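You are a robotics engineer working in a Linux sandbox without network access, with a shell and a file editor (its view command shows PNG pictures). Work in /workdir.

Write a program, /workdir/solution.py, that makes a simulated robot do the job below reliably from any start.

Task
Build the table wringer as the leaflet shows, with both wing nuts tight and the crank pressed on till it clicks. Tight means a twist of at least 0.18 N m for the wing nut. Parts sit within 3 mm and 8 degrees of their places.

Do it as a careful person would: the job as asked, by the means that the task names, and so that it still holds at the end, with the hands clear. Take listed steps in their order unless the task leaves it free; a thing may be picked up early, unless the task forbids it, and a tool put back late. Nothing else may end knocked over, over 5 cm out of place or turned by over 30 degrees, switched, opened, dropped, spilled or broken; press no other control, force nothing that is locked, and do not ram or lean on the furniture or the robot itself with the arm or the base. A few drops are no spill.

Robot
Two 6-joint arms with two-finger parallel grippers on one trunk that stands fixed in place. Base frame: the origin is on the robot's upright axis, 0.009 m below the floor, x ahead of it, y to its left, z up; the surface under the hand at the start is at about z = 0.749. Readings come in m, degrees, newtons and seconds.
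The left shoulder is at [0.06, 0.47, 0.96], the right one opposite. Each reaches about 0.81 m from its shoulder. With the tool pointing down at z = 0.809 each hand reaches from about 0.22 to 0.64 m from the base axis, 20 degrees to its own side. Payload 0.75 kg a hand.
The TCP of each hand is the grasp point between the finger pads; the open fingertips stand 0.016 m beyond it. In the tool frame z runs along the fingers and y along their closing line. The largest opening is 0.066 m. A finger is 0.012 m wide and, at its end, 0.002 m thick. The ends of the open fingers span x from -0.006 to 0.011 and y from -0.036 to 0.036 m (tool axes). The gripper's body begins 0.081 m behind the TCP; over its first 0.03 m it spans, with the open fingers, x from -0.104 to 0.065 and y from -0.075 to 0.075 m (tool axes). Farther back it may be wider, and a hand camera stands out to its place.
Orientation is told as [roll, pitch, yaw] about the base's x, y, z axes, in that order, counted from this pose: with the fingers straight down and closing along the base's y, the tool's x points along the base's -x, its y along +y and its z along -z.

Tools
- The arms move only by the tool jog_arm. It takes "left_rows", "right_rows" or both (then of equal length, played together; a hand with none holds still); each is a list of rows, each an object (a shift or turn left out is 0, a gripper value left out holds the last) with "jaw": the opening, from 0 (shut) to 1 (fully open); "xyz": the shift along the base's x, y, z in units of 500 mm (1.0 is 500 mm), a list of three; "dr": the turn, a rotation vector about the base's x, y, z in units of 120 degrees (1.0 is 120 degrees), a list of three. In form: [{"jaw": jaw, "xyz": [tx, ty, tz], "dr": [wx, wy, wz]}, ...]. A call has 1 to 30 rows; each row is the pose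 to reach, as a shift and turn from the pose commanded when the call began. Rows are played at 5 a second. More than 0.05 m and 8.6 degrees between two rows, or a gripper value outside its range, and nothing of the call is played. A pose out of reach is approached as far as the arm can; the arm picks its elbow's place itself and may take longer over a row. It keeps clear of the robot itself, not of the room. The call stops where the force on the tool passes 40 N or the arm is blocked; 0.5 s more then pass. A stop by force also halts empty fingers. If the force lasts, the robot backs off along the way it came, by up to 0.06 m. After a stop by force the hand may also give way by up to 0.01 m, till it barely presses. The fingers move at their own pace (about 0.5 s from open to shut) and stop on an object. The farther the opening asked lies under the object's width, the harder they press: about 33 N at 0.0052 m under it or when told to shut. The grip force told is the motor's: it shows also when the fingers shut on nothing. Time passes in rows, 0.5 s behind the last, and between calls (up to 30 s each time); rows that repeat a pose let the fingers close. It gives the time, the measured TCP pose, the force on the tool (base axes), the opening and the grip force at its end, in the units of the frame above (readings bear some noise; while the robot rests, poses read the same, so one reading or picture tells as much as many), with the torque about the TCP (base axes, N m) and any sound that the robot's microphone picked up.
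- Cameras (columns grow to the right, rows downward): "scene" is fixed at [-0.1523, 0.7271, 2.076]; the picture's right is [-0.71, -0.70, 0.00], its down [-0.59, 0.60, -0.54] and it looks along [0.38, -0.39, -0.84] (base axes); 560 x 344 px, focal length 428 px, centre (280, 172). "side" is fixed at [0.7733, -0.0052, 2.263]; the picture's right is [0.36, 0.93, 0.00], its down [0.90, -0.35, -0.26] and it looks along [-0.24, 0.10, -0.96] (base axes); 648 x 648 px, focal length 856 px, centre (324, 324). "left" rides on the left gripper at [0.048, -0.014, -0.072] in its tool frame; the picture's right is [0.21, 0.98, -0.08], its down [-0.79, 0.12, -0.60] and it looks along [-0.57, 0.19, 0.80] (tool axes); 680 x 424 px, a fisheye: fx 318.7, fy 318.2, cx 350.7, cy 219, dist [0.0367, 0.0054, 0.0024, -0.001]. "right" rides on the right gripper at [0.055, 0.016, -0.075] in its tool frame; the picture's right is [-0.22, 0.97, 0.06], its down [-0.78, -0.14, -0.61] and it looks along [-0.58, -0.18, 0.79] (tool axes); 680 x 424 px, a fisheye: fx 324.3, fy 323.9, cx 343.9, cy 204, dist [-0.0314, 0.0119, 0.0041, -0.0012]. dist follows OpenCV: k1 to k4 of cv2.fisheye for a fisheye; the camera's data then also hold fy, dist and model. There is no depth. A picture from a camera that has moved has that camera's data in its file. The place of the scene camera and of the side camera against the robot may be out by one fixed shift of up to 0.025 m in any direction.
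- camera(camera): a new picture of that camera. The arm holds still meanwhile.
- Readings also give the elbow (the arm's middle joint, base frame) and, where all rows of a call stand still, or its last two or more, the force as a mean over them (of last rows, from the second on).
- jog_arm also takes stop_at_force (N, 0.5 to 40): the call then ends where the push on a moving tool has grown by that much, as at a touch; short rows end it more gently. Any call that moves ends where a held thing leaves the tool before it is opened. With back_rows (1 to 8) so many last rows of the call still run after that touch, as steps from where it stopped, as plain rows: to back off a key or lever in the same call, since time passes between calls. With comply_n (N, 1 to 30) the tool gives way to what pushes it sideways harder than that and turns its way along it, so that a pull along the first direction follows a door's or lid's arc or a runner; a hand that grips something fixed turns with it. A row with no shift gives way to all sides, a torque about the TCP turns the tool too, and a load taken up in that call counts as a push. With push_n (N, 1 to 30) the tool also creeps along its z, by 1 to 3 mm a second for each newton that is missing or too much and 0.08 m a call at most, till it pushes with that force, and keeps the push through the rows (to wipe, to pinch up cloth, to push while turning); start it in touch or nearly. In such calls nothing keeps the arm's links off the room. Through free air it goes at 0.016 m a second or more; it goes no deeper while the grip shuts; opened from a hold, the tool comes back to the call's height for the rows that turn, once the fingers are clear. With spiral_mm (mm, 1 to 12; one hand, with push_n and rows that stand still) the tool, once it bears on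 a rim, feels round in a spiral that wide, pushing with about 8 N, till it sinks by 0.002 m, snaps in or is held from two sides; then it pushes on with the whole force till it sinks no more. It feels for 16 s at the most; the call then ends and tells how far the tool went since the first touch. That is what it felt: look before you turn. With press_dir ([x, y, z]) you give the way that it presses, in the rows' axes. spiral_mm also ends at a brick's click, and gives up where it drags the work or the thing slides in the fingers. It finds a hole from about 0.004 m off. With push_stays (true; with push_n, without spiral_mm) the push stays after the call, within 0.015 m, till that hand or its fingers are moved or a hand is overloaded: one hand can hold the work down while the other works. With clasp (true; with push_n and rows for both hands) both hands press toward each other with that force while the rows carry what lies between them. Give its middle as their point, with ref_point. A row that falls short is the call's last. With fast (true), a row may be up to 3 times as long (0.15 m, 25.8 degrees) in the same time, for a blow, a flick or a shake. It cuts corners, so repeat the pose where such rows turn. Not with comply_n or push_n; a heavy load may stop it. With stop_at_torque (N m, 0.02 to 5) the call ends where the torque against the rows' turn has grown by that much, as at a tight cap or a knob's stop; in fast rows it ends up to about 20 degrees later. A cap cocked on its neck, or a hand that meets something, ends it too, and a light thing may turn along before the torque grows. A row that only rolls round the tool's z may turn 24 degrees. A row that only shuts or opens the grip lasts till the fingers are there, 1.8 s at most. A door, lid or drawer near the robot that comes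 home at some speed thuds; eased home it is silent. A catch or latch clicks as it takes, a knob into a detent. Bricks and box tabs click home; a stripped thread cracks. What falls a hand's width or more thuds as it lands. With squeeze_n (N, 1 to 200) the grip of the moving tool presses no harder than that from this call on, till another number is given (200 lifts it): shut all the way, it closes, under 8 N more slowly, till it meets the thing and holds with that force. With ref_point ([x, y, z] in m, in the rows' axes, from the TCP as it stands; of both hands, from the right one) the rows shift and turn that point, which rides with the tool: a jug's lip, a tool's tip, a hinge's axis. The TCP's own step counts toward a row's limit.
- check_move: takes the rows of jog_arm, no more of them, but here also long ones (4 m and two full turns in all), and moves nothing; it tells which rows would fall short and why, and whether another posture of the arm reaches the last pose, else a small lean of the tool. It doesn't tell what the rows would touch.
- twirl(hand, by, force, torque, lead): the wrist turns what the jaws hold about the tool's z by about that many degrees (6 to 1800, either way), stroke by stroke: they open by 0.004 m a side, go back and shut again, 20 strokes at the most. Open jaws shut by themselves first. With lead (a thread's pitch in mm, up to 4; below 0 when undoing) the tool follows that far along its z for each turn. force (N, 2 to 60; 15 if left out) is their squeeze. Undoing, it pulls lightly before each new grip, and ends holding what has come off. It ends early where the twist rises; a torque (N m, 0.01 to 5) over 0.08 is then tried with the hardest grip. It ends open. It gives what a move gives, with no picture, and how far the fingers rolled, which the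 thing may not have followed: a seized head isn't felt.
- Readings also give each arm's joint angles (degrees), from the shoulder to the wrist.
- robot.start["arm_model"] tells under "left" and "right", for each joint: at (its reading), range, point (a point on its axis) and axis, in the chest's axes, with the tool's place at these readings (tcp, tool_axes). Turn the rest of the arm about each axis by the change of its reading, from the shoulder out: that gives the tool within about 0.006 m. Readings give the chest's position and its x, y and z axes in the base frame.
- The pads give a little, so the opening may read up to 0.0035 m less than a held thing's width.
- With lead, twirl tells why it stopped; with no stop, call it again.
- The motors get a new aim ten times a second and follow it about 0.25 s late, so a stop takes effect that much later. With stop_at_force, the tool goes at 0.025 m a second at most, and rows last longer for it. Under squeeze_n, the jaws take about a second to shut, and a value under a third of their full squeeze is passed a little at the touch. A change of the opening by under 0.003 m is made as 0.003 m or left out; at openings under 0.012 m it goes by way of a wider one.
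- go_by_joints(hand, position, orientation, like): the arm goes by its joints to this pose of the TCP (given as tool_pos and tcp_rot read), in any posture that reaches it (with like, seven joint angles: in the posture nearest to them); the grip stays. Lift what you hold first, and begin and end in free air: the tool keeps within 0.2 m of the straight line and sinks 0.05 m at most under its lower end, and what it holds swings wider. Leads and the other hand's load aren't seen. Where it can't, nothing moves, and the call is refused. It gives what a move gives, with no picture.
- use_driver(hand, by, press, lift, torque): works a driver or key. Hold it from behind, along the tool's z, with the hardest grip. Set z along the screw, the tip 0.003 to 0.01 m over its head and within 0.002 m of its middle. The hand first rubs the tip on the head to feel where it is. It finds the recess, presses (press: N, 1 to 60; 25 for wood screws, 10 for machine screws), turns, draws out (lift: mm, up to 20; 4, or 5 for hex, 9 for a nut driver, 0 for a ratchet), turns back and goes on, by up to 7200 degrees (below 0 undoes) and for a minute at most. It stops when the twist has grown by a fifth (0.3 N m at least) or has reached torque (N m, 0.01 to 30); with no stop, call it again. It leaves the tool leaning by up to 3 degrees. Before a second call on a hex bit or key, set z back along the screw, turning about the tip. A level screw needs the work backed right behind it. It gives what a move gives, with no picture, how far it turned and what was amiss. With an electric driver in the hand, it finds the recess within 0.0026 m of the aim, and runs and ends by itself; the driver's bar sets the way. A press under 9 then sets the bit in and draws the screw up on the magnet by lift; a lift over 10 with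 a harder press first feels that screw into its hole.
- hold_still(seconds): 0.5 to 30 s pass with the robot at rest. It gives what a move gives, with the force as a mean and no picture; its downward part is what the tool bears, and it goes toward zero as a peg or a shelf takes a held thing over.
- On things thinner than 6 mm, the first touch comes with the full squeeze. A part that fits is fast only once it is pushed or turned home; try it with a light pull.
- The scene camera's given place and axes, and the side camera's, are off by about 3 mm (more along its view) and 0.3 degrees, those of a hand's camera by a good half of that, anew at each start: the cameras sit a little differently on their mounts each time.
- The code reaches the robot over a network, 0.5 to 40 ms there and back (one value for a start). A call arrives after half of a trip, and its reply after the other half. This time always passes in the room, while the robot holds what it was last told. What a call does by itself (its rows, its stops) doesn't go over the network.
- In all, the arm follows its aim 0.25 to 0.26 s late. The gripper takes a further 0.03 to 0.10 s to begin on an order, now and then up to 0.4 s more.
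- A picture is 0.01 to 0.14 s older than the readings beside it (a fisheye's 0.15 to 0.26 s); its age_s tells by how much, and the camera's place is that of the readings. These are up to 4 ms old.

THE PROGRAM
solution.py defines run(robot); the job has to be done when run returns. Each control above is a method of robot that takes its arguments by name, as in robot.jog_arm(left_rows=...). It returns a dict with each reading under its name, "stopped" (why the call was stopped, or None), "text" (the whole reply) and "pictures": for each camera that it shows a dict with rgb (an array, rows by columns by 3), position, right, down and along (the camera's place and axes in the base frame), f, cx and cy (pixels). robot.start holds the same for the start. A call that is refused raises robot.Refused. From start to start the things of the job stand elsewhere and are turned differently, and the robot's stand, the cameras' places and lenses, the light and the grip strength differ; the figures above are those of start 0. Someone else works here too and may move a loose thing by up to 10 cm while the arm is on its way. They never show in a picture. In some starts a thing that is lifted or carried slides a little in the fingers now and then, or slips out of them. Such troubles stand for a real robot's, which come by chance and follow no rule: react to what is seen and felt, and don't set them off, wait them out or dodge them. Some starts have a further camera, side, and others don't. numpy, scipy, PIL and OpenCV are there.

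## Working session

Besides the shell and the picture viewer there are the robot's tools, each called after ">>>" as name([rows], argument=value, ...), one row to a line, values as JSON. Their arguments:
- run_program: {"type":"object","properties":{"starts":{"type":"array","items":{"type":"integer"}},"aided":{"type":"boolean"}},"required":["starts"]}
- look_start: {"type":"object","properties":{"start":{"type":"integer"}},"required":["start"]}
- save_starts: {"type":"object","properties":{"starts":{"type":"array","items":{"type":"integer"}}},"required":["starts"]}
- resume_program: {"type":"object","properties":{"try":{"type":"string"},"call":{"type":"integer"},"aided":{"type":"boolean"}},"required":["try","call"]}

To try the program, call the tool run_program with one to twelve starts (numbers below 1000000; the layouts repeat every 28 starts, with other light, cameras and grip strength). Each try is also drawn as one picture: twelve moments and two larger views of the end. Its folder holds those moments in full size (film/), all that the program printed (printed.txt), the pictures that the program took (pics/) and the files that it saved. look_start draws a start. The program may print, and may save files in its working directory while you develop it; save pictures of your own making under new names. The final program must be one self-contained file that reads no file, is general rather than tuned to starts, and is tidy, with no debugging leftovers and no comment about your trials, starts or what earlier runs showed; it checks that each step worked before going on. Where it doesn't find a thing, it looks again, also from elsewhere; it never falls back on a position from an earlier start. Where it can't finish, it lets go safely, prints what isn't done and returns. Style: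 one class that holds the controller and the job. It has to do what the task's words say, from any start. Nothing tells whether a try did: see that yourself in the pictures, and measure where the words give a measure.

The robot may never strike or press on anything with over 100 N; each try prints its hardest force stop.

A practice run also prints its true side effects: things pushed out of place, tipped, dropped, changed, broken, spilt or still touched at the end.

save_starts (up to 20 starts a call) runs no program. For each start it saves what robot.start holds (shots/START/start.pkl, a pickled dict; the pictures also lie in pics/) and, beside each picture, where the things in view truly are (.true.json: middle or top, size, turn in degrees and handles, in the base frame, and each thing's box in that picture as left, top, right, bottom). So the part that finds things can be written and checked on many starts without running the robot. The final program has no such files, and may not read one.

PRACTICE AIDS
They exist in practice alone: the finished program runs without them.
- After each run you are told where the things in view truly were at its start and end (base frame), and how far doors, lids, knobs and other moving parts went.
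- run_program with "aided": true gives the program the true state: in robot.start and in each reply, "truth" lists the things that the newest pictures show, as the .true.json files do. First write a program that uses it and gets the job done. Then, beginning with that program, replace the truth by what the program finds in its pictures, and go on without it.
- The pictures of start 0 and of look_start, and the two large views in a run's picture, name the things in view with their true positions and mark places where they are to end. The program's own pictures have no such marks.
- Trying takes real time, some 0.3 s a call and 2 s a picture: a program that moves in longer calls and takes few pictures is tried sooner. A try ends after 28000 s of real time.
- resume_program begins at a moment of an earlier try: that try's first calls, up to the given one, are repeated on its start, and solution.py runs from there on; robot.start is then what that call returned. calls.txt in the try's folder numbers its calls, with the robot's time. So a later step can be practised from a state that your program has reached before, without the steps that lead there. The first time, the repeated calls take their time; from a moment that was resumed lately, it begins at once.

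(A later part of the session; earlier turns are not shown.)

```bash
cd /workdir && grep -v "frame frame" runs/047_start0/out.txt | sed -n 100,170p | cut -c1-170; cat dev/harness.py | head -120; cat dev/tl dev/tv.py
```

```text
 972 1515   feel 1.6 crank [18.1 -0.5  0.8 -0.1  0.1  0.7] 
 973 1518   feel 2.4 crank [17.9 -0.5  1.1 -0.1  0.2  0.3] 
 974 1522   feel 3.2 crank [17.4 -0.4  1.3 -0.4  0.1  0.8] 
 975 1526   feel 4.0 crank [18.2  0.6  1.2 -0.2 -0.1  0.8] 
 976 1530   feel 4.8 crank [18.7  1.2  0.6 -0.4  0.1  0.9] 
 977 1533   felt crank [19.4  4.6  0.3 -0.1 -0.   0.7] 
 981 1537   load crank s35 w35 n102 [ 0.1 -0.   0.2 -1.  -2.3  0.5] dw -0.9
 981 1537   shaft shaft s0 w0 n0 [ 0.7 -0.6  0.   0.   0.   0. ] 
 984 1542   load crank s34 w34 n102 [-0.   0.  -0.2 -0.2 -0.3 -0.2] dw -0.9
 988 1546   near crank [24.6 -0.6 -1.2 -0.3 -0.  -0.1] 
 989 1548   feel 0.8 crank [19.8  0.7  0.2  0.1 -0.1 -0. ] 
 990 1551   feel 1.6 crank [20.   3.8  0.9  0.2 -0.   0.1] 
 991 1555   feel 2.4 crank [19.8  2.6  1.2  0.2  0.2  0.4] 
 992 1559   feel 3.2 crank [19.4  1.5  1.8 -0.1 -0.   0.9] 
 993 1562   feel 4.0 crank [19.9  4.5  1.1  0.3  0.1  0.3] 
 994 1566   feel 4.8 crank [19.6  5.4  1.   0.1 -0.2  0.4] 
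 995 1570   felt crank [19.5  7.2  0.4  0.4 -0.4  0.4] 
 999 1574   load crank s35 w35 n105 [ 0.1  0.   0.1 -0.3 -0.7  0.2] dw -0.9
 999 1574   shaft shaft s3 w15 n5 [ 0.6 -0.7  0.  -0.  -0.  -0. ] 
1002 1578   load crank s33 w32 n103 [ 0.1  0.  -0.3 -0.  -0.3 -0.1] dw -0.9
1006 1582   near crank [24.5  0.   0.5 -0.  -0.2 -0.2] 
1007 1584   feel 0.8 crank [20.2 -0.6 -0.2 -0.2  0.2 -0.4] 
1008 1588   feel 1.6 crank [19.4  1.9  1.3 -0.1  0.4 -0.4] 
1009 1592   feel 2.4 crank [19.   2.9  0.4  0.1  0.6 -0.1] 
1010 1595   feel 3.2 crank [18.6  3.2  0.8  0.1  0.7 -0.2] 
1011 1599   feel 1.6 crank [18.4  4.6  0.9  0.   0.1 -0.2] 
1012 1603   feel 2.4 crank [18.2  6.   0.5  0.1  0.1 -0.2] 
1013 1606   feel 3.2 crank [18.1  6.3  1.   0.2  0.2 -0.1] 
1014 1610   feel 4.0 crank [17.8  7.7  0.6  0.   0.2  0.1] 
1015 1614   feel 4.8 crank [17.7  8.5  1.3  0.3  0.3  0.1] 
1016 1618   felt crank [17.6  8.3  1.1  0.2  0.3 -0. ] 
1018 1620 SETBACK it does not go on
1022 1630   down crank [-0.4  0.5  0.6 -0.   0.5 -0.4] 
1024 1633 LEG crank left cost 2.5 at [327.8 623.1 760.6] tilt 32 seat
1026 1635   lying crank s32 w31 n117 [-1.6 -0.5 -0.7  0.6 -3.3  1.1] 
1028 1636   lying crank s33 w30 n121 [-0.7 -0.5 -0.8 -0.4 -2.9  0.6] 
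1029 1638   grasp crank [ 0.6 -0.1 -0.4  0.3  0.  -0.2] 
1032 1641   load crank s34 w34 n102 [-1.3  0.1  0.4  2.   1.3 -0.4] dw -0.6
1034 1647   load crank s32 w29 n102 [ 0.9 -0.2 -1.   1.1  2.  -0. ] dw -0.6
1034 1647   shaft shaft s1 w14 n5 [ 0.6 -0.7  0.  -0.  -0.  -0. ] 
1037 1651   load crank s30 w30 n101 [-0.6 -0.   0.7  0.   0.8 -0.4] dw -0.6
1041 1656   near crank [25.1  2.2 -0.6  0.4  0.  -0.1] 
1042 1657   feel 0.8 crank [18.5 -1.4  0.9 -0.3  0.4 -0.2] 
1043 1661   feel 1.6 crank [14.5  0.3  1.5 -0.2  0.3 -0.2] 
1044 1665   feel 1.6 crank [11.2  1.3  1.3 -0.3  0.2 -0.2] 
1045 1668   feel 1.6 crank [ 8.   1.2  1.4 -0.2  0.6  0.2] 
1046 1672   feel 1.6 crank [ 4.5  1.2  1.5 -0.1  0.4  0.2] 
1047 1676   felt crank [ 1.1  1.   1.9 -0.3  0.5  0.1] 
1054 1685   seated crank s39 w38 n98 [ 0.4 -1.1  0.  -4.4 -3.8  2. ] 
1054 1685   SEAT crank [ 2.1  0.3  0.3 -0.   5.9  2.1] [-1.   1.5 -4.1] tilt 98 yaw -52.0 z [0.752, 0.844]
1056 1688   seated crank s35 w30 n111 [-0.4 -1.4  1.3 -5.  -3.7  0.7] 
1056 1688   SEAT crank [ 2.9  0.8  2.  -0.   6.6  0.3] [-1.   1.5 -4.1] tilt 98 yaw -52.0 z [0.752, 0.844]
1065 1704   prod 1.0 F3.4 give 0.9 frame [-2.9 -0.1 -0.1  0.1 -0.1 -0.1] 
1073 1716   clamp at crank [-0.2  1.4  5.9 -0.3  0.2  0.1] 
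1074 1717   clamp down crank [-1.9  1.6 -1.  -0.4  3.2 -2.2] 
1075 1723   TEXT heard: snap
1075 1723   clamp shut 54.9 crank [-6.7  2.7 -0.  -0.3  2.7 -2. ] 
1080 1731   seated cream s35 w35 n41 [ 5.1 -5.5 -1.3 -0.  -0.  -0.1] 
1080 1731   SEAT cream [-8.5  0.3 -0.1  0.   0.  -0.1] [-8.4  0.6  1. ] tilt 90 yaw -133.0 z [0.807, 0.853]
1082 1734   seated cream s29 w14 n101 [ 3.9 -6.  -1.  -0.1 -0.1 -0.8] 
1082 1734   SEAT cream [-8.6  0.4 -0.6  0.  -0.7  0.1] [-8.4  0.6  1. ] tilt 90 yaw -133.0 z [0.807, 0.853]
1082 1734 SETBACK no finger can reach its end
1086 1739   seated cream s29 w20 n78 [-0.4  0.  -0.2 -0.2 -0.3  0.3] 
1086 1739   SEAT cream [-8.3  0.7 -0.8  0.  -0.3  0.3] [-8.4  0.6  1. ] tilt 90 yaw -133.0 z [0.807, 0.853]
1088 1742   seated cream s27 w8 n95 [-0.9  0.9 -0.1 -0.1 -0.1 -0.2] 
1090 1746   seated cream s25 w23 n52 [ 0.2 -0.2  0.4 -0.2 -0.2 -0.5] 
1090 1746   SEAT cream [-8.5  0.9 -0.6  0.  -0.   0. ] [-8.4  0.6  1. ] tilt 90 yaw -133.0 z [0.807, 0.853]
1090 1746 SETBACK no finger can reach its end
1094 1750   seated cream s25 w22 n52 [ 0.2  0.1  0.2  0.2  0.2 -0.1] 
1094 1750   SEAT cream [-8.7  0.5 -0.3  0.  -0.6 -0.4] [-8.4  0.6  1. ] tilt 90 yaw -133.0 z [0.807, 0.853]
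1096 1754   seated cream s28 w11 n103 [-0.4 -0.   0.6  0.2  0.2 -0.3] 

import sys,pickle,traceback,os,copy
np.set_printoptions(suppress=True,linewidth=220,precision=1)
class Spy:
    def __init__(s,r): s.r=r; s.n=0; s.start=r.start; s.Refused=r.Refused; s.truth={}; s.last=r.start; s.seen=[]; s.t=r.start.get('time_s',0); s.keep(r.start)
    def keep(s,o):
        if o.get('truth'): s.now=o['truth']; s.seen.append((s.n,o['truth']))
    def __getattr__(s,name):
        f=getattr(s.r,name)
        def g(**k):
            s.n+=1; o=f(**k); s.keep(o); s.last=o; s.t=o.get('time_s',s.t)
            if o.get('stopped'): log('  STOP',name,o['stopped'])
            for l in o.get('text','').split('\n'):
                if any(w in l for w in('sound','hear','click','thud','crack','microph')) or (name=='twirl' or 'push_n' in k) and not l.startswith(('left_','right_','chest','time')): log('  TEXT',l)
            return o
        return g
def log(*a): print('%4d %4.0f'%(SPY.n,SPY.t),*a,flush=True)
def six(g): return (np.asarray(g)*[1e3,1e3,1e3,57.3,57.3,57.3]).round(1)
def state(J): return {k:v for k,v in J.__dict__.items() if k not in('robot','reply')}
def checkpoint(J,name):
    pickle.dump(state(J),open('ck_%s_%d.pkl'%(name,SPY.n),'wb')); log('== checkpoint',name,'cpu %.0f'%time.process_time())
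def raw(v): return Record(hand=v.hand,lens=v.lens,joints=v.joints,rgb=v.rgb,width=v.width,n=getattr(v,'n',0))
VIEWS=[]
_snap=WringerJob.snap
def snap(J,arm):
    v=_snap(J,arm); v.n=SPY.n; r=raw(v); r.rgb=None; r.things=[(t.kind.name,t.pose) for t in J.things]; r.hold=getattr(arm,'hold',None) if arm.load else None; r.load=arm.load and arm.load.kind.name; r.bias=arm.bias; VIEWS.append(r); return v
WringerJob.snap=snap
def trace(J,what,view,thing,x):
    if what=='step': checkpoint(J,x[0].split()[0][:4]+(str(x[-1]) if len(x)>2 else '')); return
    if what=='setback': log('SETBACK',x); return
    n=thing.kind.name[:5]
    if what=='width': return
    if what=='leg':
        T=thing.pose@x.twin@x.grip.pose; log('LEG',n,x.arm.name,'cost %.1f'%x.cost,'at',middle(thing)*1e3,'tilt %.0f'%angle(T[:3,2],[0,0,-1]),'odd' if not x.grip.width else 'seat' if x.stop is None else x.stop[:3,3]*1e3); return
    if view is None: log(' ',what,n,six(x),true_rel(J,thing) if what=='SEAT' else ''); return
    a=J.arms[view.hand]; old=a.tool@a.hold if what=='load' else thing.pose; new=nearest_twin(thing.kind,x.pose,old); B=inv(a.tool@TIP)
    log(' ',what,n,'s%.0f w%.0f n%d'%(x.score*100,x.weakest*100,x.count),six(gap(B@new@inv(old)@inv(B),SAME) if what=='load' else gap(new,old)),'dw %.1f'%((a.width-a.grip.width)*1e3) if what=='load' else '')
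    z=2; im=cv2.resize((255*(view.rgb[...,::-1]/255.)**.8).astype(np.uint8),None,fx=z,fy=z,interpolation=cv2.INTER_CUBIC) if getattr(view,'im',None) is None else view.im; view.im=im
    for p in edges_in(view,thing.kind.form,x.pose,J.bodies(thing),2.5).pixels: cv2.circle(im,tuple(np.round((p+.5)*z-.5).astype(int).tolist()),1,(255,255,0) if what=='frame' else (255,0,255),-1)
    cv2.imwrite('v%04d.jpg'%view.n,im,[1,80])
WringerJob.trace=trace
_follow=WringerJob.follow; MOVES=open('moves.txt','w')
def follow(J,arm,path,*a,**k):
    q=arm.joints; r=_follow(J,arm,path,*a,**k); T=biased(arm.name,arm.bias,path[-1]); B=inv(rz(path[-1][0]))
    print(SPY.n,sys._getframe(1).f_code.co_name,sys._getframe(2).f_code.co_name,len(path),'dq',path[-1]-q,'eq',arm.joints-path[-1],'err',six(gap(B@arm.tool,B@T)),'sag',arm.sag,'q',arm.joints,'lag',(arm.joints-postures(arm.name,arm.command))*10,arm.name,k.get('free',True),file=MOVES,flush=True); return r
WringerJob.follow=follow
TN={'frame':'frame','leaflet':'leaflet','bar':'top bar','pan':'drip','grey roller':'grey top','cream roller':'cream','rest':'rest','crank':'crank','buffer':'buffer','brass block':'brass','wing nut':'nut','bearing':'bearing'}
def true_rel(J,t):
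    T=[o for _,x in SPY.seen for o in x]
    if not T: return ''
    f=[o for o in T if 'frame' in o['name']][-1]; F=shift(*f['centre'][:2],f['foot_top_z'][0])@rz(heading(J.frame.pose[:3,0])); S=seat_of(t.kind.name,t.end,J.scale); c=apply(S,t.kind.form.centre)
    O=[o for o in SPY.now if TN[t.kind.name] in o['name']]
    if not O: return 'unseen'
    o=min(O,key=lambda o:norm(apply(inv(F),np.array(o['centre']))-c)); return '%s tilt %s yaw %s z %s'%((apply(inv(F),np.array(o['centre']))-c)*1e3,o['tilt'],o['yaw'],o['foot_top_z'])
def run(robot):
    global SPY
    sys.stdout=open('out.txt','w'); SPY=Spy(robot)
    if 'RESUME' in globals():
        J=WringerJob.__new__(WringerJob); J.robot=SPY; r=robot.start if 'left_tool_pos' in robot.start else SPY.hold_still(seconds=0.5)
        C=[(f,pickle.load(open(f,'rb'))) for f in RESUME]
        f,c=min(C,key=lambda c:sum(norm(c[1]['arms'][h].joints-postures(h,read_tool(r,h))) for h in HANDS)); J.__dict__.update(c); J.note(r); SPY.n+=int(f[:-4].split('_')[-1]); log('resumed',f)
        if hasattr(J,'kinds'):
            J.kinds=make_kinds(J.scale)
            for t in J.things:
                if t.kind.name in STAGES or t is J.frame: t.kind=J.kinds[t.kind.name]; t.grudges=0
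        if 'fixup' in globals(): fixup(J)
    else: J=WringerJob(SPY)
    try: main(J)
    except Exception: traceback.print_exc(file=sys.stdout)
    finally:
        checkpoint(J,'end'); pickle.dump((VIEWS,SPY.seen),open('views.pkl','wb')); sys.stdout.flush()
#!/usr/bin/env python
import sys,cv2,glob,numpy as np
d=sorted(glob.glob('/workdir/runs/'+sys.argv[1]))[-1]; ims=[]
for n in sys.argv[2:]:
    im=cv2.imread(d+'/v%04d.jpg'%int(n)); cv2.putText(im,n,(10,40),0,1.2,(255,255,255),3); ims.append(im)
c=1 if len(ims)==1 else 2 if len(ims)<=6 else 3
while len(ims)%c: ims.append(ims[0]*0)
im=np.vstack([np.hstack(ims[i:i+c]) for i in range(0,len(ims),c)]); s=min(1,1300/im.shape[1])
cv2.imwrite('/tmp/t.jpg',cv2.resize(im,None,fx=s,fy=s,interpolation=cv2.INTER_AREA),[1,88])
# tv.py RUN n1 n2 .. : held part by vision vs truth, in the frame's axes
from lib import *
from p1 import TN
WringerJob.trace=lambda *a:None
J,V,seen=loadrun(sys.argv[1]); S=dict(seen); np.set_printoptions(precision=1)
N=sys.argv[2:]
if not N[0].isdigit(): N=[l.split()[0] for l in open(J.dir+'/out.txt') if 'lineup '+N[0].strip('.') in l][:int(N[1])]
for n in map(int,N):
    v=dev(J,[v for v in V if v.n==n][0])
    for t,(_,p) in zip(J.things,v.things): t.pose=p
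    a=J.arms[v.hand]; a.tool=biased(a.name,a.bias,v.joints); a.hold=v.hold; a.load=min((t for t in J.named(v.load) if t.pose is not None),key=lambda t:norm((t.pose-a.tool@a.hold)[:3,3]))
    try: J.see_load(a,v); b=J.see_frame(v)
    except Setback: continue
    f=[o for m,x in seen if m<=n for o in x if 'frame' in o['name']][-1]; F=shift(*f['centre'][:2],f['foot_top_z'][0])@rz(heading(J.frame.pose[:3,0]))
    B=np.array([o['centre'] for m,x in seen for o in x if ('bearing' in o['name'] or 'brass' in o['name'])]); B=apply(inv(F),B); B=B[(abs(B[:,1])<.008)&(abs(abs(B[:,0])-.135*J.scale)<.004)&(B[:,2]>.05)&(B[:,2]<.16*J.scale)]
    if len(B): F=F@rz(np.degrees(np.mean([(B[m,1]/B[m,0]).mean() for m in (B[:,0]>0,B[:,0]<0) if m.any()])))
    c=apply(inv(b),middle(a.load)); O=[o for o in S[n] if [w for k,w in TN.items() if k in o['name']][:1]==[v.load]]
    if not O: continue
    o=min(O,key=lambda o:norm(apply(inv(F),np.array(o['centre']))-c))
    e=apply(inv(F),np.array(o['centre']))-c
    print(n,v.load[:4],'tool',(inv(a.tool)@b)[:3,:3]@e*1e3,'hold',(a.hold@shift(*a.load.kind.form.centre))[:3,3]*1e3,'err',e*1e3,'tilt',o['tilt'],'%.0f'%angle(a.load.pose[:3,2],[0,0,1])); continue
    print(n,'est',c*1e3,'true-est',(apply(inv(F),np.array(o['centre']))-c)*1e3,'tilt',o['tilt'],'%.0f'%angle(a.load.pose[:3,2],[0,0,1]),'yaw',o['yaw'],'%.0f'%heading(a.load.pose[:3,0]),'fr',f['yaw'],'%.1f'%heading(J.frame.pose[:3,0]),[(apply(inv(F),np.array(o['centre']))*1e3) for o in S[n] if 'cream' in o['name'] and v.load=='crank'])
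```

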